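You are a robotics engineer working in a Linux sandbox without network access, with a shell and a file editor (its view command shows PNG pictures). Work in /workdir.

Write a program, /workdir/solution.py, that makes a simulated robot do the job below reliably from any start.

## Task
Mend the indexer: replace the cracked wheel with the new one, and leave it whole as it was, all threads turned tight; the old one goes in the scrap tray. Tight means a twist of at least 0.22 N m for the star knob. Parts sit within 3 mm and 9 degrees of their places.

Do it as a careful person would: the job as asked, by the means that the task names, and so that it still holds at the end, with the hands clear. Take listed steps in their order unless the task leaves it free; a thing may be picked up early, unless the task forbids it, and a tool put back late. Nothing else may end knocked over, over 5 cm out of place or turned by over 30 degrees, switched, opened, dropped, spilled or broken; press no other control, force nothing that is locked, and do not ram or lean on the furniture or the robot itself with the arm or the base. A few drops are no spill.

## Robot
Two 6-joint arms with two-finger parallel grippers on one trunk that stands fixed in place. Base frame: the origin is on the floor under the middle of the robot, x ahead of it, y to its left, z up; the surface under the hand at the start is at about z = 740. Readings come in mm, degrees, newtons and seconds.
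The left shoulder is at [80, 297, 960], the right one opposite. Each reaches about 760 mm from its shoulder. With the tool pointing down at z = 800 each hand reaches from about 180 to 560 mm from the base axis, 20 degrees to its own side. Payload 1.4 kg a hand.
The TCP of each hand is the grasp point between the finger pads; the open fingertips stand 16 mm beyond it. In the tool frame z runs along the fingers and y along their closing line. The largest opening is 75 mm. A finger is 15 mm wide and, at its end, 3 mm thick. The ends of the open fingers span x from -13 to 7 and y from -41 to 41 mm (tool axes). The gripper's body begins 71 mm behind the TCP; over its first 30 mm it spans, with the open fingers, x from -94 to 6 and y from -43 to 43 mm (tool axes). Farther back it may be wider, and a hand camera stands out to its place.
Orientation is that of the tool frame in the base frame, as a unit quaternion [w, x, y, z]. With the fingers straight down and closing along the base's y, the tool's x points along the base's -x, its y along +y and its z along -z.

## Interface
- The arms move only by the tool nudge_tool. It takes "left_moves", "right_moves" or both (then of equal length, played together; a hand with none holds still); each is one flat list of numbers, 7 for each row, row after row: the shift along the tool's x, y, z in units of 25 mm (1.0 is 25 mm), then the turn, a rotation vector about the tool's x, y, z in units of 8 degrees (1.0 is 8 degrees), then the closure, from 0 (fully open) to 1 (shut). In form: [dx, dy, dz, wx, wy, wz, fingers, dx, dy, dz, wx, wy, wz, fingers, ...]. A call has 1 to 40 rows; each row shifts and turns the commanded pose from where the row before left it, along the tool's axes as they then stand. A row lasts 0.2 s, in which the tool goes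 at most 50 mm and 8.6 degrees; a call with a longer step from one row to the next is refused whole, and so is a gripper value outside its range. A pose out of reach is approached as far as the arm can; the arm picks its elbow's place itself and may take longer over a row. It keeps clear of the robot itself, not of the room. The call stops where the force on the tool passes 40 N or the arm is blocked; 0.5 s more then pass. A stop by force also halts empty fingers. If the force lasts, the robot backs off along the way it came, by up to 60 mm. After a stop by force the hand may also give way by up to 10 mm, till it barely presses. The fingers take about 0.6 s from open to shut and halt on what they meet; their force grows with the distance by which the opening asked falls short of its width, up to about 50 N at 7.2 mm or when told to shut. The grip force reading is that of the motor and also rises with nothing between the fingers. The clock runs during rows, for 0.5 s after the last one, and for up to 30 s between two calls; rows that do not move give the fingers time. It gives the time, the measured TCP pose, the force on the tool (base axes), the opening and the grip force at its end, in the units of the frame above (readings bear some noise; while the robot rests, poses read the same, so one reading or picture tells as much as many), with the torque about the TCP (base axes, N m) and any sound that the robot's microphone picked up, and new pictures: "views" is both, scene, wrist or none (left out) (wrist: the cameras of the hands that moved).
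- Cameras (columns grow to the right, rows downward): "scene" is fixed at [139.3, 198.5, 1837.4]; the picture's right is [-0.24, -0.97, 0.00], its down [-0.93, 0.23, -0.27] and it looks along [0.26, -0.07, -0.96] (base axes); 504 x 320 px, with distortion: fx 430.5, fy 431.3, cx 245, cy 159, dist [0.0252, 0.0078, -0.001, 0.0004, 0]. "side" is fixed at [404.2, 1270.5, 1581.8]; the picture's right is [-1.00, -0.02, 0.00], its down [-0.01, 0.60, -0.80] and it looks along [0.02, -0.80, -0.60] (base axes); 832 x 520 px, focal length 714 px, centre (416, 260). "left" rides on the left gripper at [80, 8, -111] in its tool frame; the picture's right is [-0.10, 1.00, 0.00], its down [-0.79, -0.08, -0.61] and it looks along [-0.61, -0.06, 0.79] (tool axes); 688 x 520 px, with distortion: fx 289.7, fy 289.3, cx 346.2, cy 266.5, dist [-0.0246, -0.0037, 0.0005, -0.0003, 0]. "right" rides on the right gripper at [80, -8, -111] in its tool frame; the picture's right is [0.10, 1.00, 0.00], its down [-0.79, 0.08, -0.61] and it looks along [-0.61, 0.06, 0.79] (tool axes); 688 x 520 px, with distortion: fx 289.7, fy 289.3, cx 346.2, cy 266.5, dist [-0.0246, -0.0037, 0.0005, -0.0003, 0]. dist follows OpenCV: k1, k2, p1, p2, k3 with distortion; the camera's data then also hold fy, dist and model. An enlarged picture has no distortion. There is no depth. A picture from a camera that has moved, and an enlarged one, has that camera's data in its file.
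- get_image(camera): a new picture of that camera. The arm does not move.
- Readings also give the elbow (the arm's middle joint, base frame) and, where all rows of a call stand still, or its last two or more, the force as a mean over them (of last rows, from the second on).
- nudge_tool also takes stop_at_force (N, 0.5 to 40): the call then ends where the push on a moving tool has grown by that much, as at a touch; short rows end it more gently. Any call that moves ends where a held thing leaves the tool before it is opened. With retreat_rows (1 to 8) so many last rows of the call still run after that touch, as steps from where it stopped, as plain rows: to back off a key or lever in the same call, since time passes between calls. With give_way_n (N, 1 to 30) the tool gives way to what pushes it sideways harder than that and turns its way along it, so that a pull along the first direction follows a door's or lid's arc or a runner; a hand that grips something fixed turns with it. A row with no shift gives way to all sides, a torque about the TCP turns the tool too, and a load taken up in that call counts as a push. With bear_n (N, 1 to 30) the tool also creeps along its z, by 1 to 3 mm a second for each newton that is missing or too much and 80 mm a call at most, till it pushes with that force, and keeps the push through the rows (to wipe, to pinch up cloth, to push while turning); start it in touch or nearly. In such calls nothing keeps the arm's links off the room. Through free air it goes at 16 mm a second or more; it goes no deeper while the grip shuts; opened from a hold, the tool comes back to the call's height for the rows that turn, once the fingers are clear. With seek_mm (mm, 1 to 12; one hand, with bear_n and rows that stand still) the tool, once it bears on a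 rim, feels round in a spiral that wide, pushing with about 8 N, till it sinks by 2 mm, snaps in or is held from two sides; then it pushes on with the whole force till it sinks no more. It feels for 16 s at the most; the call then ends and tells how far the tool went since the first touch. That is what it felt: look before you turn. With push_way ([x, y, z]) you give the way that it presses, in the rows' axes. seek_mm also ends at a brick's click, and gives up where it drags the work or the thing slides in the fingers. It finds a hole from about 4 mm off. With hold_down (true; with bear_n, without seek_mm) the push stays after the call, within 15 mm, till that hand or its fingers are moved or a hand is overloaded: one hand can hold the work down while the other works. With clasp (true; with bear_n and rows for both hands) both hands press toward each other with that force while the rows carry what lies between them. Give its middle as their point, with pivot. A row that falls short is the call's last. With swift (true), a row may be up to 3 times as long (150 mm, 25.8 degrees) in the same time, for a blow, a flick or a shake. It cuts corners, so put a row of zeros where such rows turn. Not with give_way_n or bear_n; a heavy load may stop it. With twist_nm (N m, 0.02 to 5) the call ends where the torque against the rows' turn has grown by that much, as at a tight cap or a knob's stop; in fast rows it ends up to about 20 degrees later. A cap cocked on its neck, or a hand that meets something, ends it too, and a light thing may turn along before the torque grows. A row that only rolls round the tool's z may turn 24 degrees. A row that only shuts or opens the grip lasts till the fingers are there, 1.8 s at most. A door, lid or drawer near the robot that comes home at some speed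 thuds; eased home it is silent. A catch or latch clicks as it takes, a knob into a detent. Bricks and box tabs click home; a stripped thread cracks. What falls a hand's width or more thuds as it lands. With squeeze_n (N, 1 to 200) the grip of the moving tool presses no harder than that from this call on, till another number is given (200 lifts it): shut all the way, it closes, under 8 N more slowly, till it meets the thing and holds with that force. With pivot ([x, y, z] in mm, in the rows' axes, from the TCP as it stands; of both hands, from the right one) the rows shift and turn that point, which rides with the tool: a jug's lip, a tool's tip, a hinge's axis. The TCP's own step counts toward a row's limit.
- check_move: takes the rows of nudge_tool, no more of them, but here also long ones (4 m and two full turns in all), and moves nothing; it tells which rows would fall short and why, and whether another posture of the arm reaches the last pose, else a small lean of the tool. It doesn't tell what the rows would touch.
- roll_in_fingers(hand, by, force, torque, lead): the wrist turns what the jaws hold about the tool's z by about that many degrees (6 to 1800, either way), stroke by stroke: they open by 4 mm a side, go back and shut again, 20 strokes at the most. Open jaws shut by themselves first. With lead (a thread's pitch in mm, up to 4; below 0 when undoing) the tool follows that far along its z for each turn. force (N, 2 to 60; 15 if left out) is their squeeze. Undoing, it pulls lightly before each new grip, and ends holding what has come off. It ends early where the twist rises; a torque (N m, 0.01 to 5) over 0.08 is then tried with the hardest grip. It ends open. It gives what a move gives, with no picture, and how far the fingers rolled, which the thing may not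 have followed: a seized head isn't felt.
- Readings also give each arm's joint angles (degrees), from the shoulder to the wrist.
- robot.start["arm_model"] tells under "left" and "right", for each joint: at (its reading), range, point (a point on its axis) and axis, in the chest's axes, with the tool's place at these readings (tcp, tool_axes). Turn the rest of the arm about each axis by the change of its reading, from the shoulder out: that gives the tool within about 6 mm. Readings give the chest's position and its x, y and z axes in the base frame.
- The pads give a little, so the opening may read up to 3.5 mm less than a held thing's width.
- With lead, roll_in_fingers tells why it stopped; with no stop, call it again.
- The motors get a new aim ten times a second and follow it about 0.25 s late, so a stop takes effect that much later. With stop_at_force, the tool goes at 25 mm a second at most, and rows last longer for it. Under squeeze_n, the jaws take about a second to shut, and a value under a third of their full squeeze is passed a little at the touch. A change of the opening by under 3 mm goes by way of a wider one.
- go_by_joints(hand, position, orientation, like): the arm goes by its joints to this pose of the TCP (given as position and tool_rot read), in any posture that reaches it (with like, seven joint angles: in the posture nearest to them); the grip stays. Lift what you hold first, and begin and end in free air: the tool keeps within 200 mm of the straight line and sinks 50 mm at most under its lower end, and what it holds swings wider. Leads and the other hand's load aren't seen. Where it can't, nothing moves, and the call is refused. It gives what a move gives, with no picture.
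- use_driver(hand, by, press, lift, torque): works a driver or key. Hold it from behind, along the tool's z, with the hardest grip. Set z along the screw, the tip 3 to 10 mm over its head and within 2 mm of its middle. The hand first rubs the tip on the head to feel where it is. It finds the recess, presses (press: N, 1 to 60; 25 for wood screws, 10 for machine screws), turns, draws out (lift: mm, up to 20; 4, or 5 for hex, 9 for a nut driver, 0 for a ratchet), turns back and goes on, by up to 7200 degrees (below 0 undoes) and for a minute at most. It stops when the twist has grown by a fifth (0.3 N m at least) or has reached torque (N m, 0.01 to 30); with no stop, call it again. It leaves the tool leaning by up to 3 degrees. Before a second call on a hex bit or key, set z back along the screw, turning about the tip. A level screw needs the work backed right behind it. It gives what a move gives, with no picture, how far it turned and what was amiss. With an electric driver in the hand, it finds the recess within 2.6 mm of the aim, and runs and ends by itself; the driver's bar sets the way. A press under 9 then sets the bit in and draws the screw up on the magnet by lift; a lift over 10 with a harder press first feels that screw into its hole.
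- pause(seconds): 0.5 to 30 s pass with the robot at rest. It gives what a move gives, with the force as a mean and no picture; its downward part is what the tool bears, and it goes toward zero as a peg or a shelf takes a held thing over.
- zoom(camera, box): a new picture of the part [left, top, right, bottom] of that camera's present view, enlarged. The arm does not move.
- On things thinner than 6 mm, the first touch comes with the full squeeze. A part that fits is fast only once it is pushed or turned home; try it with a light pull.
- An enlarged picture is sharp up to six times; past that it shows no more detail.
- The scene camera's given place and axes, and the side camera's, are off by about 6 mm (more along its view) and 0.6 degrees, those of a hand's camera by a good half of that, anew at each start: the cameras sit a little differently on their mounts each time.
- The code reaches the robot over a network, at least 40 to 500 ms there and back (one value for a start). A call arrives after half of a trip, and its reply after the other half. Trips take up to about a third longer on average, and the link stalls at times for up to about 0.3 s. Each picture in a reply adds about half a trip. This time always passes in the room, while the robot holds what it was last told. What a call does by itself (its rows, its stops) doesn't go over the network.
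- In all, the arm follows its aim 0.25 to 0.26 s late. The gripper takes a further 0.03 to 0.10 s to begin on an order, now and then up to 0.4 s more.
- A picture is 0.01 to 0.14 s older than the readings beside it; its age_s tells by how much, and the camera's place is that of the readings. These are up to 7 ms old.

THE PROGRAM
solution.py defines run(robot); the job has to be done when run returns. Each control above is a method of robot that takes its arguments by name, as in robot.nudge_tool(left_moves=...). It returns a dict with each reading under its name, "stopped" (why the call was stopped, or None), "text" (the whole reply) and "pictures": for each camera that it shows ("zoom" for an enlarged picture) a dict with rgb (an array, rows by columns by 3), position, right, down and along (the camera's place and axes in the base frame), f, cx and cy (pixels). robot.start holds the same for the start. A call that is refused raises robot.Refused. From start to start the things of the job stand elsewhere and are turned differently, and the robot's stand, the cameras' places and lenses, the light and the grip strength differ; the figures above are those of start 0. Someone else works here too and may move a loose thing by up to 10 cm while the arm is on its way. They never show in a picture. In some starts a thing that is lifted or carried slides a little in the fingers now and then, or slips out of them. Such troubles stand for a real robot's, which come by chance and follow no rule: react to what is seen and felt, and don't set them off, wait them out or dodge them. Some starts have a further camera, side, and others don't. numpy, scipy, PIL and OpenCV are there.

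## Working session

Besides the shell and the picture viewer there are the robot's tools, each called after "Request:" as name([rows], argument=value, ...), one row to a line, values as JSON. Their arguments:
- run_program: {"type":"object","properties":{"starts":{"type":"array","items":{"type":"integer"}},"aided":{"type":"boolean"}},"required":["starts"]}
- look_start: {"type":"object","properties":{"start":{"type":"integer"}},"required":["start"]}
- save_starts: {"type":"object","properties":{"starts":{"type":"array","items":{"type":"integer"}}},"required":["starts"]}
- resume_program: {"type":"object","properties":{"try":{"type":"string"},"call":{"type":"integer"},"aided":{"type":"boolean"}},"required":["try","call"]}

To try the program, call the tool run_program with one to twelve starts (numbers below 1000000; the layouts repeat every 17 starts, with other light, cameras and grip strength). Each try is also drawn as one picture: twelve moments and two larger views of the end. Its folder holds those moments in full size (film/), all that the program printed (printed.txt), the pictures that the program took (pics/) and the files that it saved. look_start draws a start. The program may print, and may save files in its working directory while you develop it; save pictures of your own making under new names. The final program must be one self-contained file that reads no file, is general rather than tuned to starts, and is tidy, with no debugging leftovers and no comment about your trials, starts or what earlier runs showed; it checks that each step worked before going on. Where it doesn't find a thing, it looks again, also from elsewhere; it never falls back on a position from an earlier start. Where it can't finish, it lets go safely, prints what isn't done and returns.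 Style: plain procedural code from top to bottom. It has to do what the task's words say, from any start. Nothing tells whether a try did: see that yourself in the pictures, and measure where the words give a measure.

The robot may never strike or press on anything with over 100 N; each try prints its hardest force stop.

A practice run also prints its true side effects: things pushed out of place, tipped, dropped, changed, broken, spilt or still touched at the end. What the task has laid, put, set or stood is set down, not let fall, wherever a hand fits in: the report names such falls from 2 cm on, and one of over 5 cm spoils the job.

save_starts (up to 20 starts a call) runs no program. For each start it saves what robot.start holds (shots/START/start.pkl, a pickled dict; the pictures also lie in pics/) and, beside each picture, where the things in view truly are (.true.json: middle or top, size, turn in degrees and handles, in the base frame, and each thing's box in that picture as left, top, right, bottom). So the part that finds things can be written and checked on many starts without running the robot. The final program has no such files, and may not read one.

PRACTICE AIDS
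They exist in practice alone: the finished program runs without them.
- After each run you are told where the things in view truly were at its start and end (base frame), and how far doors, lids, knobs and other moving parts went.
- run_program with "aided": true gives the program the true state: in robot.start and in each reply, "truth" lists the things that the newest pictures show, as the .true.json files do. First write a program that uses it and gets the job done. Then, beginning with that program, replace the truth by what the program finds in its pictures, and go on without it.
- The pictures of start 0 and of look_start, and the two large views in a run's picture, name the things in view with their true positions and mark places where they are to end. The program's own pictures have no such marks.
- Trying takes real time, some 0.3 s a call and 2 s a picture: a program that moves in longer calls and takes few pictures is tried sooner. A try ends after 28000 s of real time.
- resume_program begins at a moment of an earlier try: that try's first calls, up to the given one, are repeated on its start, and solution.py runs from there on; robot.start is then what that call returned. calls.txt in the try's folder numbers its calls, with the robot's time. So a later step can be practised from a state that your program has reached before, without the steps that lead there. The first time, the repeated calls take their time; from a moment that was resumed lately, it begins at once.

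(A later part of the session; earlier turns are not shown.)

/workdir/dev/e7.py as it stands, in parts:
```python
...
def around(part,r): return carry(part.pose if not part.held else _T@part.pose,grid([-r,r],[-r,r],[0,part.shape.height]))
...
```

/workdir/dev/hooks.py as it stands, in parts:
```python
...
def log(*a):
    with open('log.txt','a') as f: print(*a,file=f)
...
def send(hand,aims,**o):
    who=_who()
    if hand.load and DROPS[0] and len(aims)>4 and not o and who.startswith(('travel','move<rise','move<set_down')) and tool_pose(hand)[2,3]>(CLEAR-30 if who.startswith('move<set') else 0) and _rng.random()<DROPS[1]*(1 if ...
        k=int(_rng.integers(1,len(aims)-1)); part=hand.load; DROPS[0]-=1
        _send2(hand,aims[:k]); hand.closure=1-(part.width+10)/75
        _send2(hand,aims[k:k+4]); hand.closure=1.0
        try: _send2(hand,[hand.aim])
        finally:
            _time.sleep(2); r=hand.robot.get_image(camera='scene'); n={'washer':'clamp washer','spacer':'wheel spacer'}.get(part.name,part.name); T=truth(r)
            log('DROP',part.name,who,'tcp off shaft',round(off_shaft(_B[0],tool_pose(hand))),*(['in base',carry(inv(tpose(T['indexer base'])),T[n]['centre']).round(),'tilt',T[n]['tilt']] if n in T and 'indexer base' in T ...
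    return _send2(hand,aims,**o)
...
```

Request:
run_program(starts=[51,57,60,63,65,66,67,54,58,61,52,59], aided=true)

```text
start 51: the program ran to its end; ended at 680 s after 426 calls; force stops 0; side effects: sw cracked was dropped, not set down; picture: runs/024_start51/film.png
truly, at the start (base frame, mm): indexer base middle [424.0, 162.0, 806.0], turned -104.0 degrees; new wheel middle [401.0, 530.0, 753.0], turned -135.0 degrees; pocket wheel middle [424.0, 162.0, 830.0], turned -104.0 degrees; timing cam middle [424.0, 162.0, 845.0], turned -104.0 degrees; clamp washer middle [424.0, 162.0, 854.0], turned -104.0 degrees; star knob middle [424.0, 162.0, 867.0], turned -104.0 degrees; cracked wheel middle [424.0, 162.0, 799.0], turned -104.0 degrees; scrap tray top [449.0, -80.0, 744.0], turned -88.0 degrees; scrap tray middle [449.0, -80.0, 754.0], turned -88.0 degrees; spares tray middle [426.0, 502.0, 745.0], turned -100.0 degrees
truly, at the end (base frame, mm): indexer base middle [424.0, 162.0, 806.0], turned -104.0 degrees; new wheel middle [401.0, 530.0, 753.0], turned -135.0 degrees; wheel spacer middle [520.0, 291.0, 746.0], turned 180.0 degrees; pocket wheel middle [303.0, 380.0, 749.0], turned -106.0 degrees; timing cam middle [309.0, 283.0, 745.0], turned -76.0 degrees; clamp washer middle [387.0, 341.0, 744.0], turned -104.0 degrees; star knob middle [437.0, 320.0, 750.0], turned -121.0 degrees; cracked wheel middle [353.0, 40.0, 755.0], turned 7.0 degrees; scrap tray top [449.0, -80.0, 744.0], turned -88.0 degrees; spares tray middle [426.0, 502.0, 745.0], turned -100.0 degrees; scrap tray middle [449.0, -80.0, 754.0], turned -88.0 degrees
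Trouble: the fingers missed the star knob
Trouble: the cracked wheel slipped out of the left hand
Trouble: the cracked wheel slipped out of the left hand
Trouble: the fingers missed the cracked wheel
Trouble: the fingers missed the cracked wheel
Trouble: the cracked wheel is not where it was
Trouble: the fingers missed the cracked wheel
Trouble: the fingers missed the cracked wheel
Trouble: the fingers missed the cracked wheel
Trouble: the fingers missed the cracked wheel
Not done: the cracked wheel is not in the scrap tray, the new wheel is not on the shaft, the spacer is not on the shaft, the pocket wheel is not on the shaft, the timing cam is not on the shaft, the washer is not on the shaft, the star knob is not on the shaft

start 57: the program ran to its end; ended at 1163 s after 611 calls; force stops 0; side effects: none; picture: runs/024_start57/film.png
truly, at the start (base frame, mm): indexer base middle [373.0, 224.0, 806.0], turned -75.0 degrees; new wheel middle [385.0, 447.0, 753.0], turned 80.0 degrees; pocket wheel middle [373.0, 224.0, 830.0], turned -75.0 degrees; timing cam middle [373.0, 224.0, 845.0], turned -75.0 degrees; clamp washer middle [373.0, 224.0, 854.0], turned -75.0 degrees; star knob middle [373.0, 224.0, 867.0], turned -75.0 degrees; cracked wheel middle [373.0, 224.0, 799.0], turned -75.0 degrees; scrap tray top [336.0, -22.0, 744.0], turned -89.0 degrees; scrap tray middle [336.0, -22.0, 754.0], turned -89.0 degrees; spares tray middle [387.0, 474.0, 745.0], turned -107.0 degrees
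truly, at the end (base frame, mm): indexer base middle [373.0, 224.0, 806.0], turned -75.0 degrees; new wheel middle [372.0, 224.0, 799.0], turned -75.0 degrees; pocket wheel middle [373.0, 224.0, 830.0], turned -165.0 degrees; timing cam middle [372.0, 224.0, 845.0], turned -75.0 degrees; clamp washer middle [372.0, 224.0, 854.0], turned -90.0 degrees; star knob middle [373.0, 224.0, 874.0], turned 145.0 degrees; cracked wheel middle [338.0, -19.0, 753.0], turned -15.0 degrees; scrap tray top [336.0, -22.0, 744.0], turned -89.0 degrees; spares tray middle [387.0, 474.0, 745.0], turned -107.0 degrees; indexer leaflet middle [663.0, 169.0, 873.0], turned -98.0 degrees; scrap tray middle [336.0, -22.0, 754.0], turned -89.0 degrees
Trouble: the pocket wheel slipped out of the left hand
Trouble: the spacer slipped out of the left hand
Trouble: the cracked wheel slipped out of the left hand
Trouble: the spacer slipped out of the left hand
Trouble: the spacer slipped out of the left hand
Trouble: the pocket wheel is not where it was
Trouble: the timing cam slipped out of the left hand
stopped early
The indexer is mended.

start 60: the program ran to its end; ended at 903 s after 572 calls; force stops 0; side effects: none; picture: runs/024_start60/film.png
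truly, at the start (base frame, mm): indexer base middle [310.0, 81.0, 806.0], turned -41.0 degrees; new wheel middle [418.0, 410.0, 753.0], turned -78.0 degrees; pocket wheel middle [310.0, 81.0, 830.0], turned -41.0 degrees; timing cam middle [310.0, 81.0, 845.0], turned -41.0 degrees; clamp washer middle [310.0, 81.0, 854.0], turned -41.0 degrees; star knob middle [310.0, 81.0, 867.0], turned -41.0 degrees; cracked wheel middle [310.0, 81.0, 799.0], turned -41.0 degrees; scrap tray top [361.0, -150.0, 744.0], turned -98.0 degrees; scrap tray middle [361.0, -150.0, 754.0], turned -98.0 degrees; spares tray middle [410.0, 408.0, 745.0], turned -78.0 degrees
truly, at the end (base frame, mm): indexer base middle [310.0, 81.0, 806.0], turned -41.0 degrees; new wheel middle [310.0, 81.0, 799.0], turned 139.0 degrees; pocket wheel middle [310.0, 81.0, 830.0], turned -42.0 degrees; timing cam middle [310.0, 81.0, 845.0], turned -42.0 degrees; clamp washer middle [310.0, 81.0, 854.0], turned -62.0 degrees; star knob middle [310.0, 80.0, 868.0], turned -95.0 degrees; cracked wheel middle [363.0, -152.0, 753.0], turned 179.0 degrees; scrap tray top [361.0, -150.0, 744.0], turned -98.0 degrees; spares tray middle [410.0, 408.0, 745.0], turned -78.0 degrees; scrap tray middle [361.0, -150.0, 754.0], turned -98.0 degrees
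Trouble: the star knob slipped out of the left hand
Trouble: the star knob slipped out of the left hand
Trouble: the star knob slipped out of the left hand
Trouble: the spacer slipped out of the left hand
Trouble: the new wheel slipped out of the left hand
Trouble: the new wheel slipped out of the left hand
Trouble: the new wheel is not where it was
stopped early
The indexer is mended.

start 63: the program ran to its end; ended at 1578 s after 781 calls; force stops 0; side effects: none; picture: runs/024_start63/film.png
truly, at the start (base frame, mm): indexer base middle [426.0, 52.0, 806.0], turned -44.0 degrees; new wheel middle [401.0, 329.0, 753.0], turned 158.0 degrees; pocket wheel middle [426.0, 52.0, 830.0], turned -44.0 degrees; timing cam middle [426.0, 52.0, 845.0], turned -44.0 degrees; clamp washer middle [426.0, 52.0, 854.0], turned -44.0 degrees; star knob middle [426.0, 52.0, 867.0], turned -44.0 degrees; cracked wheel middle [426.0, 52.0, 799.0], turned -44.0 degrees; scrap tray top [407.0, -219.0, 744.0], turned -105.0 degrees; scrap tray middle [407.0, -219.0, 754.0], turned -105.0 degrees; spares tray middle [428.0, 309.0, 745.0], turned -80.0 degrees
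truly, at the end (base frame, mm): indexer base middle [426.0, 52.0, 806.0], turned -44.0 degrees; new wheel middle [426.0, 52.0, 799.0], turned 46.0 degrees; pocket wheel middle [426.0, 52.0, 830.0], turned -134.0 degrees; timing cam middle [426.0, 52.0, 845.0], turned -44.0 degrees; clamp washer middle [426.0, 52.0, 854.0], turned -148.0 degrees; star knob middle [426.0, 52.0, 875.0], turned 110.0 degrees; cracked wheel middle [404.0, -222.0, 753.0], turned 46.0 degrees; scrap tray top [407.0, -219.0, 744.0], turned -105.0 degrees; spares tray middle [428.0, 309.0, 745.0], turned -79.0 degrees; scrap tray middle [407.0, -219.0, 754.0], turned -105.0 degrees
Trouble: the washer slipped out of the left hand
Trouble: the pocket wheel slipped out of the left hand
Trouble: the spacer slipped out of the left hand
Trouble: the cracked wheel is not where it was
Trouble: the fingers missed the cracked wheel
Trouble: the cracked wheel is not where it was
Trouble: the cracked wheel slipped out of the right hand
Trouble: the spacer slipped out of the left hand
Trouble: the new wheel slipped out of the left hand
Trouble: the spacer is not where it was
Trouble: the spacer sticks on the shaft
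Trouble: the star knob is not where it was
stopped early
The indexer is mended.

start 65: the program ran to its end; ended at 871 s after 553 calls; force stops 0; side effects: none; picture: runs/024_start65/film.png
truly, at the start (base frame, mm): indexer base middle [402.0, 105.0, 806.0], turned -53.0 degrees; new wheel middle [381.0, 442.0, 753.0], turned 23.0 degrees; pocket wheel middle [402.0, 105.0, 830.0], turned -53.0 degrees; timing cam middle [402.0, 105.0, 845.0], turned -53.0 degrees; clamp washer middle [402.0, 105.0, 854.0], turned -53.0 degrees; star knob middle [402.0, 105.0, 867.0], turned -53.0 degrees; cracked wheel middle [402.0, 105.0, 799.0], turned -53.0 degrees; scrap tray top [548.0, -239.0, 744.0], turned -93.0 degrees; spares tray middle [389.0, 421.0, 745.0], turned -118.0 degrees; scrap tray middle [548.0, -239.0, 754.0], turned -93.0 degrees
truly, at the end (base frame, mm): indexer base middle [402.0, 105.0, 806.0], turned -53.0 degrees; new wheel middle [402.0, 106.0, 799.0], turned -143.0 degrees; pocket wheel middle [402.0, 106.0, 830.0], turned -53.0 degrees; timing cam middle [402.0, 105.0, 845.0], turned -53.0 degrees; clamp washer middle [402.0, 106.0, 854.0], turned -118.0 degrees; star knob middle [402.0, 105.0, 874.0], turned 174.0 degrees; cracked wheel middle [554.0, -250.0, 753.0], turned -105.0 degrees; scrap tray top [548.0, -239.0, 744.0], turned -93.0 degrees; spares tray middle [389.0, 421.0, 745.0], turned -118.0 degrees; scrap tray middle [548.0, -239.0, 754.0], turned -93.0 degrees
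Trouble: the spacer slipped out of the left hand
Trouble: the cracked wheel slipped out of the right hand
Trouble: the cracked wheel slipped out of the right hand
stopped early
The indexer is mended.

start 66: the program ran to its end; ended at 2609 s after 1532 calls; force stops 0; side effects: none; picture: runs/024_start66/film.png
truly, at the start (base frame, mm): indexer base middle [342.0, 44.0, 806.0], turned -41.0 degrees; new wheel middle [462.0, 282.0, 753.0], turned 167.0 degrees; pocket wheel middle [342.0, 44.0, 830.0], turned -41.0 degrees; timing cam middle [342.0, 44.0, 845.0], turned -41.0 degrees; clamp washer middle [342.0, 44.0, 854.0], turned -41.0 degrees; star knob middle [342.0, 44.0, 867.0], turned -41.0 degrees; cracked wheel middle [342.0, 44.0, 799.0], turned -41.0 degrees; scrap tray top [414.0, -280.0, 744.0], turned -70.0 degrees; spares tray middle [461.0, 310.0, 745.0], turned -102.0 degrees; scrap tray middle [414.0, -280.0, 754.0], turned -70.0 degrees
truly, at the end (base frame, mm): indexer base middle [342.0, 44.0, 806.0], turned -41.0 degrees; new wheel middle [343.0, 44.0, 799.0], turned 50.0 degrees; wheel spacer middle [342.0, 43.0, 815.0], turned -31.0 degrees; pocket wheel middle [347.0, 78.0, 838.0], turned -103.0 degrees; timing cam middle [302.0, 251.0, 745.0], turned -14.0 degrees; clamp washer middle [346.0, 180.0, 744.0], turned -33.0 degrees; star knob middle [462.0, 149.0, 750.0], turned -62.0 degrees; cracked wheel middle [414.0, -282.0, 753.0], turned -180.0 degrees; scrap tray top [414.0, -280.0, 744.0], turned -70.0 degrees; scrap tray middle [414.0, -280.0, 754.0], turned -70.0 degrees; spares tray middle [461.0, 310.0, 745.0], turned -102.0 degrees
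Trouble: the star knob slipped out of the left hand
Trouble: the washer slipped out of the left hand
Trouble: the timing cam slipped out of the left hand
Trouble: the pocket wheel slipped out of the left hand
Trouble: the pocket wheel slipped out of the left hand
Trouble: the pocket wheel was not found
Trouble: the pocket wheel was not found
Trouble: the pocket wheel was not found
Not done: the pocket wheel is not on the shaft, the timing cam is not on the shaft, the washer is not on the shaft, the star knob is not on the shaft

start 67: the program ran to its end; ended at 2285 s after 1216 calls; force stops 0; side effects: none; picture: runs/024_start67/film.png
truly, at the start (base frame, mm): indexer base middle [390.0, 54.0, 806.0], turned -122.0 degrees; new wheel middle [498.0, 310.0, 753.0], turned -52.0 degrees; pocket wheel middle [390.0, 54.0, 830.0], turned -122.0 degrees; timing cam middle [390.0, 54.0, 845.0], turned -122.0 degrees; clamp washer middle [390.0, 54.0, 854.0], turned -122.0 degrees; star knob middle [390.0, 54.0, 867.0], turned -122.0 degrees; cracked wheel middle [390.0, 54.0, 799.0], turned -122.0 degrees; scrap tray top [474.0, -224.0, 744.0], turned -57.0 degrees; scrap tray middle [474.0, -224.0, 754.0], turned -57.0 degrees; spares tray middle [511.0, 331.0, 745.0], turned -94.0 degrees
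truly, at the end (base frame, mm): indexer base middle [390.0, 54.0, 806.0], turned -122.0 degrees; new wheel middle [390.0, 54.0, 799.0], turned 148.0 degrees; wheel spacer middle [399.0, 90.0, 804.0], turned -132.0 degrees; pocket wheel middle [341.0, 375.0, 749.0], turned -105.0 degrees; timing cam middle [357.0, 258.0, 745.0], turned 166.0 degrees; clamp washer middle [476.0, 196.0, 744.0], turned -149.0 degrees; star knob middle [336.0, 165.0, 750.0], turned -139.0 degrees; cracked wheel middle [479.0, -227.0, 753.0], turned 121.0 degrees; scrap tray top [474.0, -224.0, 744.0], turned -57.0 degrees; spares tray middle [511.0, 331.0, 745.0], turned -94.0 degrees; scrap tray middle [474.0, -224.0, 754.0], turned -57.0 degrees
Trouble: the star knob slipped out of the left hand
Trouble: the star knob slipped out of the left hand
Trouble: the cracked wheel slipped out of the right hand
Trouble: the new wheel slipped out of the left hand
Trouble: the new wheel is not where it was
Trouble: the new wheel is not where it was
Trouble: the new wheel is not where it was
Trouble: the new wheel is not where it was
Trouble: the spacer slipped out of the left hand
Trouble: the spacer slipped out of the left hand
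Trouble: the spacer is not where it was
Trouble: the spacer is not where it was
Trouble: the spacer is not where it was
Trouble: the spacer is not where it was
Trouble: the spacer is not where it was
Trouble: the spacer is not where it was
Not done: the spacer is not on the shaft, the pocket wheel is not on the shaft, the timing cam is not on the shaft, the washer is not on the shaft, the star knob is not on the shaft

start 54: the program ran to its end; ended at 1176 s after 777 calls; force stops 0; side effects: none; picture: runs/024_start54/film.png
truly, at the start (base frame, mm): indexer base middle [459.0, 99.0, 806.0], turned -127.0 degrees; new wheel middle [515.0, 463.0, 753.0], turned -54.0 degrees; pocket wheel middle [459.0, 99.0, 830.0], turned -127.0 degrees; timing cam middle [459.0, 99.0, 845.0], turned -127.0 degrees; clamp washer middle [459.0, 99.0, 854.0], turned -127.0 degrees; star knob middle [459.0, 99.0, 867.0], turned -127.0 degrees; cracked wheel middle [459.0, 99.0, 799.0], turned -127.0 degrees; scrap tray top [467.0, -146.0, 744.0], turned -86.0 degrees; scrap tray middle [467.0, -146.0, 754.0], turned -86.0 degrees; spares tray middle [539.0, 470.0, 745.0], turned -81.0 degrees
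truly, at the end (base frame, mm): indexer base middle [459.0, 99.0, 806.0], turned -127.0 degrees; new wheel middle [459.0, 98.0, 799.0], turned 53.0 degrees; pocket wheel middle [459.0, 98.0, 830.0], turned 53.0 degrees; timing cam middle [459.0, 99.0, 845.0], turned -37.0 degrees; clamp washer middle [459.0, 98.0, 854.0], turned -74.0 degrees; star knob middle [459.0, 99.0, 874.0], turned -108.0 degrees; cracked wheel middle [470.0, -151.0, 753.0], turned -165.0 degrees; scrap tray top [467.0, -146.0, 744.0], turned -86.0 degrees; spares tray middle [539.0, 470.0, 745.0], turned -81.0 degrees; scrap tray middle [467.0, -146.0, 754.0], turned -86.0 degrees
Trouble: the timing cam slipped out of the left hand
Trouble: the new wheel slipped out of the left hand
Trouble: the spacer slipped out of the left hand
Trouble: the spacer slipped out of the left hand
Trouble: the spacer slipped out of the left hand
Trouble: the pocket wheel slipped out of the left hand
stopped early
The indexer is mended.

start 58: the program ran to its end; ended at 819 s after 391 calls; force stops 1, the hardest at 40 N; side effects: none; picture: runs/024_start58/film.png
truly, at the start (base frame, mm): indexer base middle [382.0, 173.0, 806.0], turned -67.0 degrees; new wheel middle [513.0, 410.0, 753.0], turned -85.0 degrees; pocket wheel middle [382.0, 173.0, 830.0], turned -67.0 degrees; timing cam middle [382.0, 173.0, 845.0], turned -67.0 degrees; clamp washer middle [382.0, 173.0, 854.0], turned -67.0 degrees; star knob middle [382.0, 173.0, 867.0], turned -67.0 degrees; cracked wheel middle [382.0, 173.0, 799.0], turned -67.0 degrees; scrap tray top [453.0, -140.0, 744.0], turned -83.0 degrees; scrap tray middle [453.0, -140.0, 754.0], turned -83.0 degrees; spares tray middle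 [505.0, 409.0, 745.0], turned -85.0 degrees
truly, at the end (base frame, mm): indexer base middle [382.0, 173.0, 806.0], turned -67.0 degrees; new wheel middle [514.0, 410.0, 753.0], turned -84.0 degrees; wheel spacer middle [318.0, 386.0, 754.0], turned -94.0 degrees; pocket wheel middle [368.0, 373.0, 756.0], turned -38.0 degrees; timing cam middle [511.0, 267.0, 745.0], turned -91.0 degrees; clamp washer middle [367.0, 344.0, 744.0], turned -124.0 degrees; star knob middle [334.0, 293.0, 750.0], turned -33.0 degrees; cracked wheel middle [450.0, -143.0, 753.0], turned 164.0 degrees; scrap tray top [453.0, -140.0, 744.0], turned -83.0 degrees; spares tray middle [505.0, 409.0, 745.0], turned -84.0 degrees; scrap tray middle [453.0, -140.0, 754.0], turned -83.0 degrees
Trouble: the fingers missed the star knob
Trouble: the star knob slipped out of the left hand
Trouble: the washer slipped out of the left hand
Trouble: the washer slipped out of the left hand
Trouble: the pocket wheel slipped out of the left hand
Trouble: the spacer slipped out of the left hand
Trouble: the cracked wheel slipped out of the left hand
Trouble: the cracked wheel is not where it was
Trouble: the left hand falls short of [515. 423. 912.]
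Trouble: the fingers missed the new wheel
Trouble: the left hand does not come up
Trouble: the left hand does not come up
Not done: the new wheel is not on the shaft, the spacer is not on the shaft, the pocket wheel is not on the shaft, the timing cam is not on the shaft, the washer is not on the shaft, the star knob is not on the shaft

start 61: the program ran to its end; ended at 1220 s after 749 calls; force stops 0; side effects: none; picture: runs/024_start61/film.png
truly, at the start (base frame, mm): indexer base middle [458.0, 163.0, 806.0], turned -143.0 degrees; new wheel middle [524.0, 526.0, 753.0], turned -162.0 degrees; pocket wheel middle [458.0, 163.0, 830.0], turned -143.0 degrees; timing cam middle [458.0, 163.0, 845.0], turned -143.0 degrees; clamp washer middle [458.0, 163.0, 854.0], turned -143.0 degrees; star knob middle [458.0, 163.0, 867.0], turned -143.0 degrees; cracked wheel middle [458.0, 163.0, 799.0], turned -143.0 degrees; scrap tray top [499.0, -97.0, 744.0], turned -120.0 degrees; scrap tray middle [499.0, -97.0, 754.0], turned -120.0 degrees; spares tray middle [547.0, 512.0, 745.0], turned -73.0 degrees
truly, at the end (base frame, mm): indexer base middle [458.0, 163.0, 806.0], turned -143.0 degrees; new wheel middle [458.0, 162.0, 799.0], turned 127.0 degrees; pocket wheel middle [458.0, 163.0, 830.0], turned 40.0 degrees; timing cam middle [458.0, 163.0, 845.0], turned 127.0 degrees; clamp washer middle [457.0, 163.0, 854.0], turned -120.0 degrees; star knob middle [536.0, 303.0, 750.0], turned 168.0 degrees; cracked wheel middle [505.0, -105.0, 753.0], turned 32.0 degrees; scrap tray top [499.0, -97.0, 744.0], turned -120.0 degrees; spares tray middle [547.0, 512.0, 745.0], turned -73.0 degrees; scrap tray middle [499.0, -97.0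, 754.0], turned -120.0 degrees
Trouble: the star knob slipped out of the left hand
Trouble: the washer slipped out of the left hand
Trouble: the spacer slipped out of the left hand
Trouble: the cracked wheel slipped out of the right hand
Trouble: the pocket wheel slipped out of the left hand
Trouble: the timing cam slipped out of the left hand
Trouble: the timing cam is not where it was
Trouble: the star knob is not where it was
Trouble: the star knob is not where it was
Trouble: the star knob is not where it was
Trouble: the star knob is not where it was
Trouble: the star knob is not where it was
Trouble: the star knob is not seen well in the hand
stopped early
The indexer is mended.

start 52: the program ran to its end; ended at 1026 s after 631 calls; force stops 0; side effects: none; picture: runs/024_start52/film.png
truly, at the start (base frame, mm): indexer base middle [349.0, 62.0, 806.0], turned -91.0 degrees; new wheel middle [366.0, 245.0, 749.0], turned 38.0 degrees; pocket wheel middle [349.0, 62.0, 830.0], turned -91.0 degrees; timing cam middle [349.0, 62.0, 845.0], turned -91.0 degrees; clamp washer middle [349.0, 62.0, 854.0], turned -91.0 degrees; star knob middle [349.0, 62.0, 867.0], turned -91.0 degrees; cracked wheel middle [349.0, 62.0, 799.0], turned -91.0 degrees; scrap tray top [399.0, -202.0, 744.0], turned -87.0 degrees; scrap tray middle [399.0, -202.0, 754.0], turned -87.0 degrees; spares tray middle [368.0, 413.0, 745.0], turned -82.0 degrees
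truly, at the end (base frame, mm): indexer base middle [349.0, 61.0, 806.0], turned -91.0 degrees; new wheel middle [349.0, 61.0, 799.0], turned -91.0 degrees; pocket wheel middle [349.0, 62.0, 830.0], turned 179.0 degrees; timing cam middle [349.0, 62.0, 845.0], turned 89.0 degrees; clamp washer middle [349.0, 62.0, 854.0], turned -39.0 degrees; star knob middle [349.0, 61.0, 875.0], turned 151.0 degrees; cracked wheel middle [396.0, -200.0, 753.0], turned 150.0 degrees; scrap tray top [399.0, -202.0, 744.0], turned -87.0 degrees; spares tray middle [368.0, 413.0, 745.0], turned -82.0 degrees; scrap tray middle [399.0, -202.0, 754.0], turned -87.0 degrees
Trouble: the timing cam slipped out of the left hand
Trouble: the pocket wheel slipped out of the left hand
Trouble: the spacer slipped out of the left hand
Trouble: the cracked wheel slipped out of the right hand
Trouble: the pocket wheel slipped out of the left hand
Trouble: the cracked wheel slipped out of the right hand
Trouble: the new wheel slipped out of the left hand
Trouble: the washer slipped out of the left hand
stopped early
The indexer is mended.

start 59: the program ran to its end; ended at 1118 s after 627 calls; force stops 0; side effects: none; picture: runs/024_start59/film.png
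truly, at the start (base frame, mm): indexer base middle [481.0, 111.0, 806.0], turned -124.0 degrees; new wheel middle [571.0, 470.0, 753.0], turned -77.0 degrees; pocket wheel middle [481.0, 111.0, 830.0], turned -124.0 degrees; timing cam middle [481.0, 111.0, 845.0], turned -124.0 degrees; clamp washer middle [481.0, 111.0, 854.0], turned -124.0 degrees; star knob middle [481.0, 111.0, 867.0], turned -124.0 degrees; cracked wheel middle [481.0, 111.0, 799.0], turned -124.0 degrees; scrap tray top [550.0, -134.0, 744.0], turned -73.0 degrees; scrap tray middle [550.0, -134.0, 754.0], turned -73.0 degrees; spares tray middle [572.0, 478.0, 745.0], turned -55.0 degrees
truly, at the end (base frame, mm): indexer base middle [481.0, 111.0, 806.0], turned -124.0 degrees; new wheel middle [481.0, 110.0, 799.0], turned -123.0 degrees; pocket wheel middle [481.0, 110.0, 830.0], turned 56.0 degrees; timing cam middle [481.0, 111.0, 845.0], turned 56.0 degrees; clamp washer middle [480.0, 111.0, 854.0], turned -152.0 degrees; star knob middle [481.0, 111.0, 874.0], turned 29.0 degrees; cracked wheel middle [551.0, -138.0, 753.0], turned 165.0 degrees; scrap tray top [550.0, -134.0, 744.0], turned -73.0 degrees; spares tray middle [572.0, 478.0, 745.0], turned -55.0 degrees; scrap tray middle [550.0, -134.0, 754.0], turned -73.0 degrees
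Trouble: the fingers missed the star knob
Trouble: the star knob slipped out of the left hand
Trouble: the timing cam slipped out of the left hand
Trouble: the spacer slipped out of the left hand
Trouble: the cracked wheel slipped out of the right hand
Trouble: the cracked wheel slipped out of the right hand
Trouble: the spacer slipped out of the left hand
Trouble: the pocket wheel slipped out of the left hand
stopped early
The indexer is mended.
```

```bash
cd /workdir && for s in 51 57 60 63 65 66 67 54 58 61 52 59; do echo "== $s"; grep -h "^DROP" runs/024_start$s/log.txt | sed -E 's/DROP //; s/tcp off shaft/off/; s/in base//; s/ +/ /g' | cut -c1-110; done
```

```text
== 51
cracked wheel travel<go_over<lay_in_tray<scrap off 197 [93. 59. 31.] tilt 8
cracked wheel travel<go_over<park<set_aside off 152 [139. -30. 16.] tilt 160
== 57
pocket wheel travel<go_over<park<set_aside off 265 [-151. 77. 23.] tilt 15
spacer travel<go_over<park<set_aside off 127 [ -5. 102. 6.] tilt 0
cracked wheel move<set_down<lay_in_tray<scrap off 250 [229. -97. 13.] tilt 0
spacer move<rise<lift<pick off 104 [ -5. 103. 6.] tilt 0
spacer travel<go_over<thread_on<put_on off 38 [ 19. 108. 6.] tilt 0
timing cam travel<go_over<thread_on<put_on off 30 [ 1. 179. 5.] tilt 0
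== 60
star knob travel<go_over<park<set_aside off 121 [-58. 71. 24.] tilt 180
star knob move<rise<lift<pick off 93 [-58. 74. 24.] tilt 180
star knob travel<go_over<park<set_aside off 159 [ 22. 169. 10.] tilt 180
spacer travel<go_over<park<set_aside off 138 [-98. 143. 6.] tilt 180
new wheel move<rise<lift<pick off 343 [-135. 317. 13.] tilt 0
new wheel travel<go_over<thread_on<put_on off 214 [-70. 249. 18.] tilt 9
== 63
washer move<set_down<park<set_aside off 235 [-226. 56. 4.] tilt 0
pocket wheel travel<go_over<park<set_aside off 189 [-172. -30. 9.] tilt 0
spacer travel<go_over<park<set_aside off 190 [-89. 143. 23.] tilt 12
cracked wheel travel<go_over<lay_in_tray<scrap off 246 [ 33. -246. 9.] tilt 0
spacer travel<go_over<thread_on<put_on off 2 [-18. 31. 64.] tilt 0
new wheel travel<go_over<park<set_aside off 446 [-337. 214. 9.] tilt 0
== 65
spacer travel<go_over<park<set_aside off 171 [-87. 92. 6.] tilt 0
cracked wheel travel<go_over<lay_in_tray<scrap off 209 [118. -18. 19.] tilt 11
cracked wheel move<rise<lift<pick off 133 [116. -57. 19.] tilt 11
== 66
star knob move<set_down<park<set_aside off 161 [ 22. 158. 10.] tilt 0
washer travel<go_over<park<set_aside off 218 [-86. 105. 4.] tilt 0
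timing cam move<set_down<park<set_aside off 215 [-167. 132. 5.] tilt 0
pocket wheel travel<go_over<park<set_aside off 315 [-187. 208. 15.] tilt 6
pocket wheel travel<go_over<thread_on<put_on off 3 [-19. 29. 98.] tilt 39
== 67
star knob travel<go_over<park<set_aside off 144 [-55. -73. 24.] tilt 0
star knob travel<go_over<park<set_aside off 158 [ -66. -105. 10.] tilt 0
cracked wheel travel<go_over<lay_in_tray<scrap off 281 [142. 191. 27.] tilt 16
new wheel travel<go_over<thread_on<put_on off 103 [-141. -26. 18.] tilt 10
spacer move<rise<lift<pick off 169 [-152. -67. 6.] tilt 0
spacer travel<go_over<thread_on<put_on off 2 [-34. -14. 64.] tilt 180
== 54
timing cam travel<go_over<park<set_aside off 111 [-80. -12. 19.] tilt 180
new wheel move<rise<lift<pick off 363 [-306. -189. 17.] tilt 4
spacer travel<go_over<thread_on<put_on off 10 [-54. -52. 20.] tilt 0
spacer travel<go_over<park<set_aside off 171 [ -92. -116. 6.] tilt 0
spacer travel<go_over<thread_on<put_on off 19 [-44. -55. 20.] tilt 0
pocket wheel travel<go_over<thread_on<put_on off 2 [-100. -34. 23.] tilt 16
== 58
star knob travel<go_over<park<set_aside off 83 [-129. 3. 10.] tilt 0
washer travel<go_over<park<set_aside off 101 [-72. 56. 18.] tilt 0
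washer travel<go_over<park<set_aside off 202 [-163. 53. 4.] tilt 0
pocket wheel travel<go_over<park<set_aside off 281 [-188. 66. 16.] tilt 7
spacer travel<go_over<park<set_aside off 292 [-221. 24. 14.] tilt 38
cracked wheel travel<go_over<lay_in_tray<scrap off 331 [276. -41. 27.] tilt 16
== 61
star knob travel<go_over<park<set_aside off 104 [-14. -88. 18.] tilt 152
washer move<set_down<park<set_aside off 169 [ -56. -158. 4.] tilt 0
spacer travel<go_over<park<set_aside off 77 [ -25. -148. 6.] tilt 180
cracked wheel move<rise<lift<pick off 200 [181. 76. 9.] tilt 0
pocket wheel move<rise<lift<pick off 281 [-102. -262. 9.] tilt 0
timing cam travel<go_over<thread_on<put_on off 5 [-28. -24. 94.] tilt 0
== 52
timing cam travel<go_over<park<set_aside off 130 [-64. 65. 19.] tilt 0
pocket wheel travel<go_over<park<set_aside off 172 [-90. 48. 23.] tilt 0
spacer move<set_down<park<set_aside off 207 [-188. -79. 6.] tilt 0
cracked wheel move<set_down<lay_in_tray<scrap off 282 [277. 46. 13.] tilt 0
pocket wheel travel<go_over<park<set_aside off 475 [-367. 31. 13.] tilt 0
cracked wheel travel<go_over<lay_in_tray<scrap off 284 [278. 44. 13.] tilt 0
== 59
star knob travel<go_over<park<set_aside off 164 [ -47. -116. 10.] tilt 0
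timing cam travel<go_over<park<set_aside off 220 [ -94. -171. 5.] tilt 0
spacer travel<go_over<park<set_aside off 191 [ -14. -138. 6.] tilt 0
cracked wheel move<rise<lift<pick off 181 [182. -29. 9.] tilt 0
spacer travel<go_over<thread_on<put_on off 29 [ -13. -122. 6.] tilt 0
pocket wheel travel<go_over<thread_on<put_on off 4 [-105. -60. 21.] tilt 14
```

```bash
cd /workdir && cat > dev/around.sh <<'EOF'
#!/bin/bash
# around.sh RUN pattern before after [nth]
f=/workdir/runs/$1/log.txt; n=$(grep -n -E "$2" $f | sed -n "${5:-1}p" | cut -d: -f1)
sed -n "$((n-$3)),$((n+$4))p" $f | sed -E 's/ (crack|washe|pocke|timin):[0-9.]+\/[0-9]+//g; s/ Tz \S+//; s/ +/ /g; s/\[ /[/g' | cut -c1-${W:-190}
EOF
chmod +x dev/around.sh; dev/around.sh 024_start51 "fingers missed the star" 9 3; echo; dev/around.sh 024_start58 "fingers missed the star" 7 1;  echo; dev/around.sh 024_start59 "fingers missed the star" 7 1
```

```text
c24 t=79.3 l travel<go_over<grip_knob<unscrew [422.3 166.2 916.6] yaw -132 lean 1.6 F [5.5, -3.5, 1.1] gap 74.8 
c25 t=80.2 l set_gap<grip_knob<unscrew<set_aside [423. 165.8 916.4] yaw -133 lean 1.5 F [5.2, -3.6, 1.1] gap 59.0 
 fit8 look<look_for<grip_knob<unscrew dT [0.54 1.12 -0.83 -0.09 0.18 0.15] star :0.90/205 index:0.83/160 [425.53 162.08 857.72 -103.57 0.03] ERR [-0.1 -0.1 0.2] -0.2 true tilt 0
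c28 t=84.7 l move<grip_knob<unscrew<set_aside [419.4 167.4 890.3] yaw -132 lean 1.3 F [-0.9, -1.6, 11.9] gap 58.6 
 fit9 look<look_for<grip_knob<unscrew dT [-0.08 0.99 1.33 -0.02 -0.1 0.07] star :0.91/202 index:0.69/120 [425.47 161.8 857.01 -103.17 0.13] ERR [-0.1 -0.4 -0.5] -0.8 true tilt 0
c31 t=88.4 l move<settle<grip_knob<unscrew [419.3 168. 890.7] yaw -132 lean 1.0 F [-3.6, 0.6, 14.1] gap 58.5 
c32 t=89.7 l move<settle<grip_knob<unscrew [419.3 167.1 890. ] yaw -132 lean 1.1 F [-5.9, 0.9, 18.7] gap 58.3 
c33 t=90.9 l set_gap<grasp<grip_knob<unscrew [424.2 165. 890.1] yaw -133 lean 1.2 F [-4.4, 0.5, 17.1] gap 0.3 
c34 t=92.1 l set_gap<grasp<grip_knob<unscrew [442.4 148.3 892.9] yaw -134 lean 5.8 F [-3.6, -1.8, 16.7] gap 58.2 
TROUBLE the fingers missed the star knob
c35 t=93.5 l move<rise<recover<worked [443. 147.4 899. ] yaw -134 lean 6.2 F [-0.6, -1.1, -1.9] gap 59.1 
c36 t=94.4 l move<rise<recover<worked [446.4 145.5 908.3] yaw -134 lean 6.9 F [0.1, 0.6, -2.7] gap 59.1 
STATE 2 call 36

 fit10 look<look_for<grip_knob<unscrew dT [1.31 0.22 -1.12 0.16 0.03 0.16] star :0.93/207 index:0.82/122 [382.64 173.03 857.38 -65.82 0.2 ] ERR [-0.2 -0.2 -0.1] -0.1 true tilt 0
c32 t=110.8 l move<grip_knob<unscrew<set_aside [374.9 179.6 890.6] yaw -133 lean 1.7 F [0.8, -0.5, 11.7] gap 58.7 
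 fit11 look<look_for<grip_knob<unscrew dT [1.05 1.48 1.41 -0.02 -0.17 0.15] star :0.90/181 index:0.79/113 [382.5 172.76 856.74 -65.8 0.26] ERR [-0.3 -0.5 -0.8] -0.1 true tilt 0
c35 t=115.9 l move<settle<grip_knob<unscrew [375.7 180. 890.6] yaw -133 lean 1.3 F [-2.4, 0.4, 15.9] gap 58.9 
c36 t=117.7 l move<settle<grip_knob<unscrew [376. 180.2 889.8] yaw -133 lean 1.3 F [-5.3, 2.5, 20.2] gap 58.5 
c37 t=119.0 l set_gap<grasp<grip_knob<unscrew [383. 176.7 893.1] yaw -133 lean 1.6 F [-0.2, -1.7, 3.6] gap 0.0 stopped in row 1 (left hand): the force on the tool passed its limit at 40 N (t
c38 t=120.5 l set_gap<grasp<grip_knob<unscrew [384.2 175.8 893.4] yaw -133 lean 1.8 F [2.0, -1.8, 2.7] gap 58.8 stops so far: 1, the hardest at 40 N
TROUBLE the fingers missed the star knob
c39 t=122.1 l move<rise<recover<worked [386.5 175.1 914.6] yaw -133 lean 2.3 F [-0.6, 0.2, -3.1] gap 58.8 stops so far: 1, the hardest at 40 N

 fit8 look<look_for<grip_knob<unscrew dT [0.54 -1.07 -0.98 0.19 0.27 0.1 ] star :0.90/206 index:0.86/171 [481.65 108.75 857.65 -123.34 0.22] ERR [-0.1 -0.1 0.2] -0.0 true tilt 0
c28 t=88.8 l move<grip_knob<unscrew<set_aside [470.1 115.8 890.8] yaw -136 lean 2.3 F [1.1, -1.5, 9.4] gap 58.7 
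 fit9 look<look_for<grip_knob<unscrew dT [0.26 -0.06 1.76 -0.08 -0.14 0. ] star :0.93/192 index:0.73/143 [481.46 108.6 856.96 -123.2 0.23] ERR [-0.3 -0.3 -0.5] -0.9 true tilt 0
c31 t=93.5 l move<settle<grip_knob<unscrew [469.7 117.4 891.3] yaw -136 lean 1.9 F [-3.3, 0.7, 12.0] gap 58.5 
c32 t=95.3 l move<settle<grip_knob<unscrew [470. 117.4 890.9] yaw -136 lean 1.9 F [-9.0, 3.8, 12.1] gap 58.2 
c33 t=96.6 l set_gap<grasp<grip_knob<unscrew [478.9 110.7 890.6] yaw -136 lean 0.6 F [-8.7, 3.7, 11.4] gap 0.0 
c34 t=97.9 l set_gap<grasp<grip_knob<unscrew [495.7 93.2 893.3] yaw -137 lean 5.6 F [-5.3, 0.0, 9.4] gap 59.6 
TROUBLE the fingers missed the star knob
c35 t=99.4 l move<rise<recover<worked [497.6 92.3 900. ] yaw -137 lean 6.4 F [-0.5, 0.6, -2.9] gap 59.7 
```

```bash
cd /workdir && dev/around.sh 024_start58 "falls short" 14 40
```

```text
c352 t=746.2 r move<set_down<lay_in_tray<scrap [444.4 -152.2 769.4] yaw 15 lean 0.3 F [-0.4, 1.6, 2.0] gap 32.7 stops so far: 1, the hardest at 40 N
c353 t=747.8 r move<set_down<lay_in_tray<scrap [446.6 -151.1 767.6] yaw 15 lean 0.6 F [-6.7, -2.5, 0.2] gap 32.7 stops so far: 1, the hardest at 40 N
c354 t=749.3 r move<set_down<lay_in_tray<scrap [446.4 -151.6 765.5] yaw 15 lean 0.6 F [2.9, 2.4, 3.7] gap 32.7 stops so far: 1, the hardest at 40 N
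c355 t=751.0 r move<set_down<lay_in_tray<scrap [446.4 -151.4 765.4] yaw 15 lean 0.6 F [-1.4, -0.2, 4.9] gap 32.7 stops so far: 1, the hardest at 40 N
c356 t=752.1 r let_go<set_down<lay_in_tray<scrap [446.6 -151.3 766.5] yaw 15 lean 0.6 F [2.8, 1.5, 0.4] gap 32.7 stops so far: 1, the hardest at 40 N
c357 t=753.4 r set_gap<let_go<set_down<lay_in_tray [446.6 -151.2 766.7] yaw 15 lean 0.6 F [2.5, 0.9, -0.4] gap 51.8 stops so far: 1, the hardest at 40 N
c358 t=755.3 r move<set_down<lay_in_tray<scrap [447. -151. 802.9] yaw 16 lean 0.7 F [0.0, -0.4, -3.9] gap 51.8 stops so far: 1, the hardest at 40 N
 fit91 look<look_for<set_down<lay_in_tray dT [0.57 0.62 0.57 0.42 -0.15 0.01] [448.99 -150.2 743.81 -14.69 0.17] ERR [-9.2 -8.8 0.3] -0.0 true tilt 0
c361 t=759.9 r move<rise<lay_in_tray<scrap [446.6 -151.2 914.1] yaw 16 lean 1.1 F [-0.7, -0.6, -3.2] gap 51.8 stops so far: 1, the hardest at 40 N
 sightings scrap tray 742.0 0.92@[452. -151.] 0.10@[332. -156.] 0.10@[572. -162.]
STATE 18 call 362
===== put_on new wheel cpu 148
c363 t=764.8 r travel<go_over<stand_by<take_over [311.3 -393.2 967.2] yaw -20 lean 0.8 F [4.3, 0.0, 2.3] gap 51.8 stops so far: 1, the hardest at 40 N
c364 t=768.3 l travel<go_over<pick<put_on [525.7 428.4 910.6] yaw 36 lean 4.9 F [-10.4, -3.2, -3.7] gap 50.3 stops so far: 1, the hardest at 40 N
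TROUBLE the left hand falls short of [515. 423. 912.]
c365 t=771.1 l set_gap<pick<put_on<worked [529.1 429.9 911.4] yaw 36 lean 5.7 F [5.3, 1.8, 1.3] gap 52.3 left hand out of reach, approached as far as the arm can: row 1 (row 1: the arm can't
STATE 19 call 365
===== put_on new wheel cpu 148
c366 t=773.2 l travel<go_over<pick<put_on [453.9 392.2 909.9] yaw 36 lean 0.5 F [5.7, 2.3, 1.4] gap 52.3 stops so far: 1, the hardest at 40 N
c367 t=774.3 l set_gap<pick<put_on<worked [452.7 391.6 908.4] yaw 36 lean 0.8 F [6.8, 2.5, 0.6] gap 52.3 stops so far: 1, the hardest at 40 N
c368 t=776.8 l move<pick<put_on<worked [475.2 400.6 799.5] yaw 36 lean 1.7 F [-6.1, -2.2, 0.7] gap 52.3 stops so far: 1, the hardest at 40 N
 fit92 look<look_for<pick<put_on dT [0.81 0.88 1.85 0.2 -0.35 -0. ] new w:0.30/103 [512.18 415.27 741.12 5.21 0.05] ERR [3.9 2. -2.4] -1.1 true tilt 0
 fit93 look<look_for<pick<put_on dT [-0.2 -0.23 -0.73 -0.12 0.11 0.02] new w:0.86/303 [510.75 410.91 743.28 6.48 0.06] ERR [2.4 -2.3 -0.2] 0.2 true tilt 0
c371 t=781.1 l move<pick<put_on<worked [477.1 397.5 775.8] yaw 37 lean 2.8 F [-7.4, -1.4, 0.9] gap 52.3 stops so far: 1, the hardest at 40 N
c372 t=783.6 l move<pick<put_on<worked [468.3 397.4 765.9] yaw 36 lean 5.1 F [-7.3, -3.3, 5.5] gap 52.3 stops so far: 1, the hardest at 40 N
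 fit94 look<look_for<pick<put_on dT [0.04 0.36 0.4 -0.02 -0.04 0.03] new w:0.77/175 [510.75 410.88 742.65 6.56 0.29] ERR [2.4 -2.4 -0.9] 0.3 true tilt 0
c375 t=788.2 l move<settle<pick<put_on [469. 396.3 764.8] yaw 37 lean 5.5 F [-6.6, -0.2, 9.8] gap 52.4 stops so far: 1, the hardest at 40 N
c376 t=790.7 l move<settle<pick<put_on [469.8 396.6 764.7] yaw 37 lean 6.4 F [-6.3, -1.6, 11.3] gap 52.4 stops so far: 1, the hardest at 40 N
c377 t=793.3 l move<settle<pick<put_on [470.2 396.9 763.8] yaw 37 lean 7.0 F [-8.5, -1.7, 14.3] gap 52.4 stops so far: 1, the hardest at 40 N
c378 t=795.8 l move<settle<pick<put_on [471.4 396.6 763.3] yaw 36 lean 7.6 F [-4.0, -0.1, 16.5] gap 52.3 stops so far: 1, the hardest at 40 N
c379 t=798.5 l set_gap<grasp<pick<put_on [479.8 389.6 763.1] yaw 36 lean 6.6 F [-1.3, -0.9, 14.6] gap 0.0 stops so far: 1, the hardest at 40 N
c380 t=800.0 l set_gap<grasp<pick<put_on [471.3 402.1 763.7] yaw 37 lean 7.3 F [-4.8, 1.2, 16.7] gap 52.0 stops so far: 1, the hardest at 40 N
TROUBLE the fingers missed the new wheel
c381 t=803.2 l move<rise<recover<worked [457.2 396.9 870.8] yaw 37 lean 10.1 F [-8.6, -2.3, -1.2] gap 52.2 stops so far: 1, the hardest at 40 N
c382 t=805.0 l move<rise<recover<worked [443.8 392.6 881. ] yaw 37 lean 12.5 F [-0.3, 0.4, -3.2] gap 52.2 stops so far: 1, the hardest at 40 N
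c383 t=806.5 l move<rise<recover<worked [430. 387.5 882.1] yaw 37 lean 15.6 F [-0.5, 0.9, -2.4] gap 52.2 stops so far: 1, the hardest at 40 N
TROUBLE the left hand does not come up
c384 t=808.0 l move<rise<recover<worked [420.6 384.2 885.3] yaw 37 lean 17.8 F [-0.2, 0.8, -3.4] gap 52.2 stops so far: 1, the hardest at 40 N
c385 t=809.5 l move<rise<recover<worked [407.5 381. 897.1] yaw 37 lean 18.4 F [4.5, 2.6, -2.2] gap 52.2 stops so far: 1, the hardest at 40 N
c386 t=810.8 l move<rise<recover<worked [408.6 380. 901.9] yaw 37 lean 17.8 F [6.3, 1.7, -0.5] gap 52.2 stops so far: 1, the hardest at 40 N
TROUBLE the left hand does not come up
c387 t=812.1 l move<rise<recover<worked [408.7 378.7 901.9] yaw 37 lean 17.7 F [2.6, 1.2, -2.4] gap 52.2 stops so far: 1, the hardest at 40 N
c388 t=813.4 l move<rise<recover<worked [409.4 377.3 902.8] yaw 37 lean 17.6 F [-0.3, 0.4, -3.0] gap 52.2 stops so far: 1, the hardest at 40 N
c389 t=814.7 l move<rise<recover<worked [414.8 376.4 906.3] yaw 37 lean 16.3 F [-1.5, 0.4, -4.4] gap 52.2 stops so far: 1, the hardest at 40 N
c390 t=816.1 l move<rise<go_over<stand_by [419.5 374.7 909.1] yaw 37 lean 15.3 F [-1.6, 0.0, -4.6] gap 52.2 stops so far: 1, the hardest at 40 N
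c391 t=818.6 l travel<go_over<stand_by<worked [300.1 382.2 982.6] yaw 20 lean 4.7 F [4.2, -0.4, 2.2] gap 52.2 stops so far: 1, the hardest at 40 N
```

```bash
cd /workdir && grep -E "^c(36[3-6]) " runs/024_start58/log.txt | cut -c1-900; grep -E "^c[0-9]+ t=\S+ l " runs/024_start58/log.txt | awk -F' ' '{n=substr($1,2)+0; if(n>290&&n<364)print}' | sed -E 's/ Tz \S+//; s/stops so far.*//; s/ +/ /g; s/\[ /[/g' | cut -c1-150 | tail -8; sed -n '364,368p' runs/024_start58/calls.txt | cut -c1-300
```

```text
c363 t=764.8 r travel<go_over<stand_by<take_over [ 311.3 -393.2  967.2] yaw -20 lean 0.8 F [4.3, 0.0, 2.3] Tz -0.07 gap 51.8  stops so far: 1, the hardest at 40 N
c364 t=768.3 l travel<go_over<pick<put_on [525.7 428.4 910.6] yaw 36 lean 4.9 F [-10.4, -3.2, -3.7] Tz 0.0 gap 50.3  stops so far: 1, the hardest at 40 N
c365 t=771.1 l set_gap<pick<put_on<worked [529.1 429.9 911.4] yaw 36 lean 5.7 F [5.3, 1.8, 1.3] Tz 0.0 gap 52.3  left hand out of reach, approached as far as the arm can: row 1 (row 1: the arm can't take that pose from this posture; short by 0.0 mm and 7.0 degrees) stops so far: 1, the hardest at 40 N
c366 t=773.2 l travel<go_over<pick<put_on [453.9 392.2 909.9] yaw 36 lean 0.5 F [5.7, 2.3, 1.4] Tz -0.06 gap 52.3  stops so far: 1, the hardest at 40 N
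c297 t=633.3 l move<pull_off<lift<pick [380.9 175.2 902.6] yaw 54 lean 32.1 F [-0.7, 1.2, -4.1] gap 32.4 
c298 t=634.8 l move<rise<lift<pick [379.9 176.1 912.4] yaw 54 lean 32.1 F [0.5, -0.8, -4.3] gap 32.4 
c301 t=641.5 l travel<go_over<lay_in_tray<scrap [458. -113. 917.1] yaw -34 lean 29.4 F [-6.6, 7.6, -1.9] gap 32.4 
c302 t=643.0 l travel<go_over<lay_in_tray<scrap [456.7 -143.4 918.1] yaw -45 lean 32.4 F [-6.6, 8.9, -1.7] gap 43.8 
c303 t=645.4 l travel<go_over<lay_in_tray<scrap [460.2 -148.4 921.5] yaw -45 lean 33.5 F [-5.2, 7.9, -1.7] gap 0.0 
c305 t=649.4 l set_gap<recover<worked [460.2 -148.6 921.5] yaw -45 lean 33.5 F [-6.9, 8.1, -1.9] gap 50.3 
c307 t=656.0 l travel<go_over<find<<genexpr> [399.9 -76.8 942.7] yaw 27 lean 6.4 F [-3.5, 3.1, -6.4] gap 50.3 
c313 t=673.2 l travel<go_over<stand_by<take_over [309.7 393.7 975.6] yaw 20 lean 1.0 F [4.4, 2.3, 1.8] gap 50.3 
364 768.3 s nudge_tool
365 771.1 s nudge_tool
366 773.2 s nudge_tool
367 774.3 s nudge_tool
368 776.8 s nudge_tool
```

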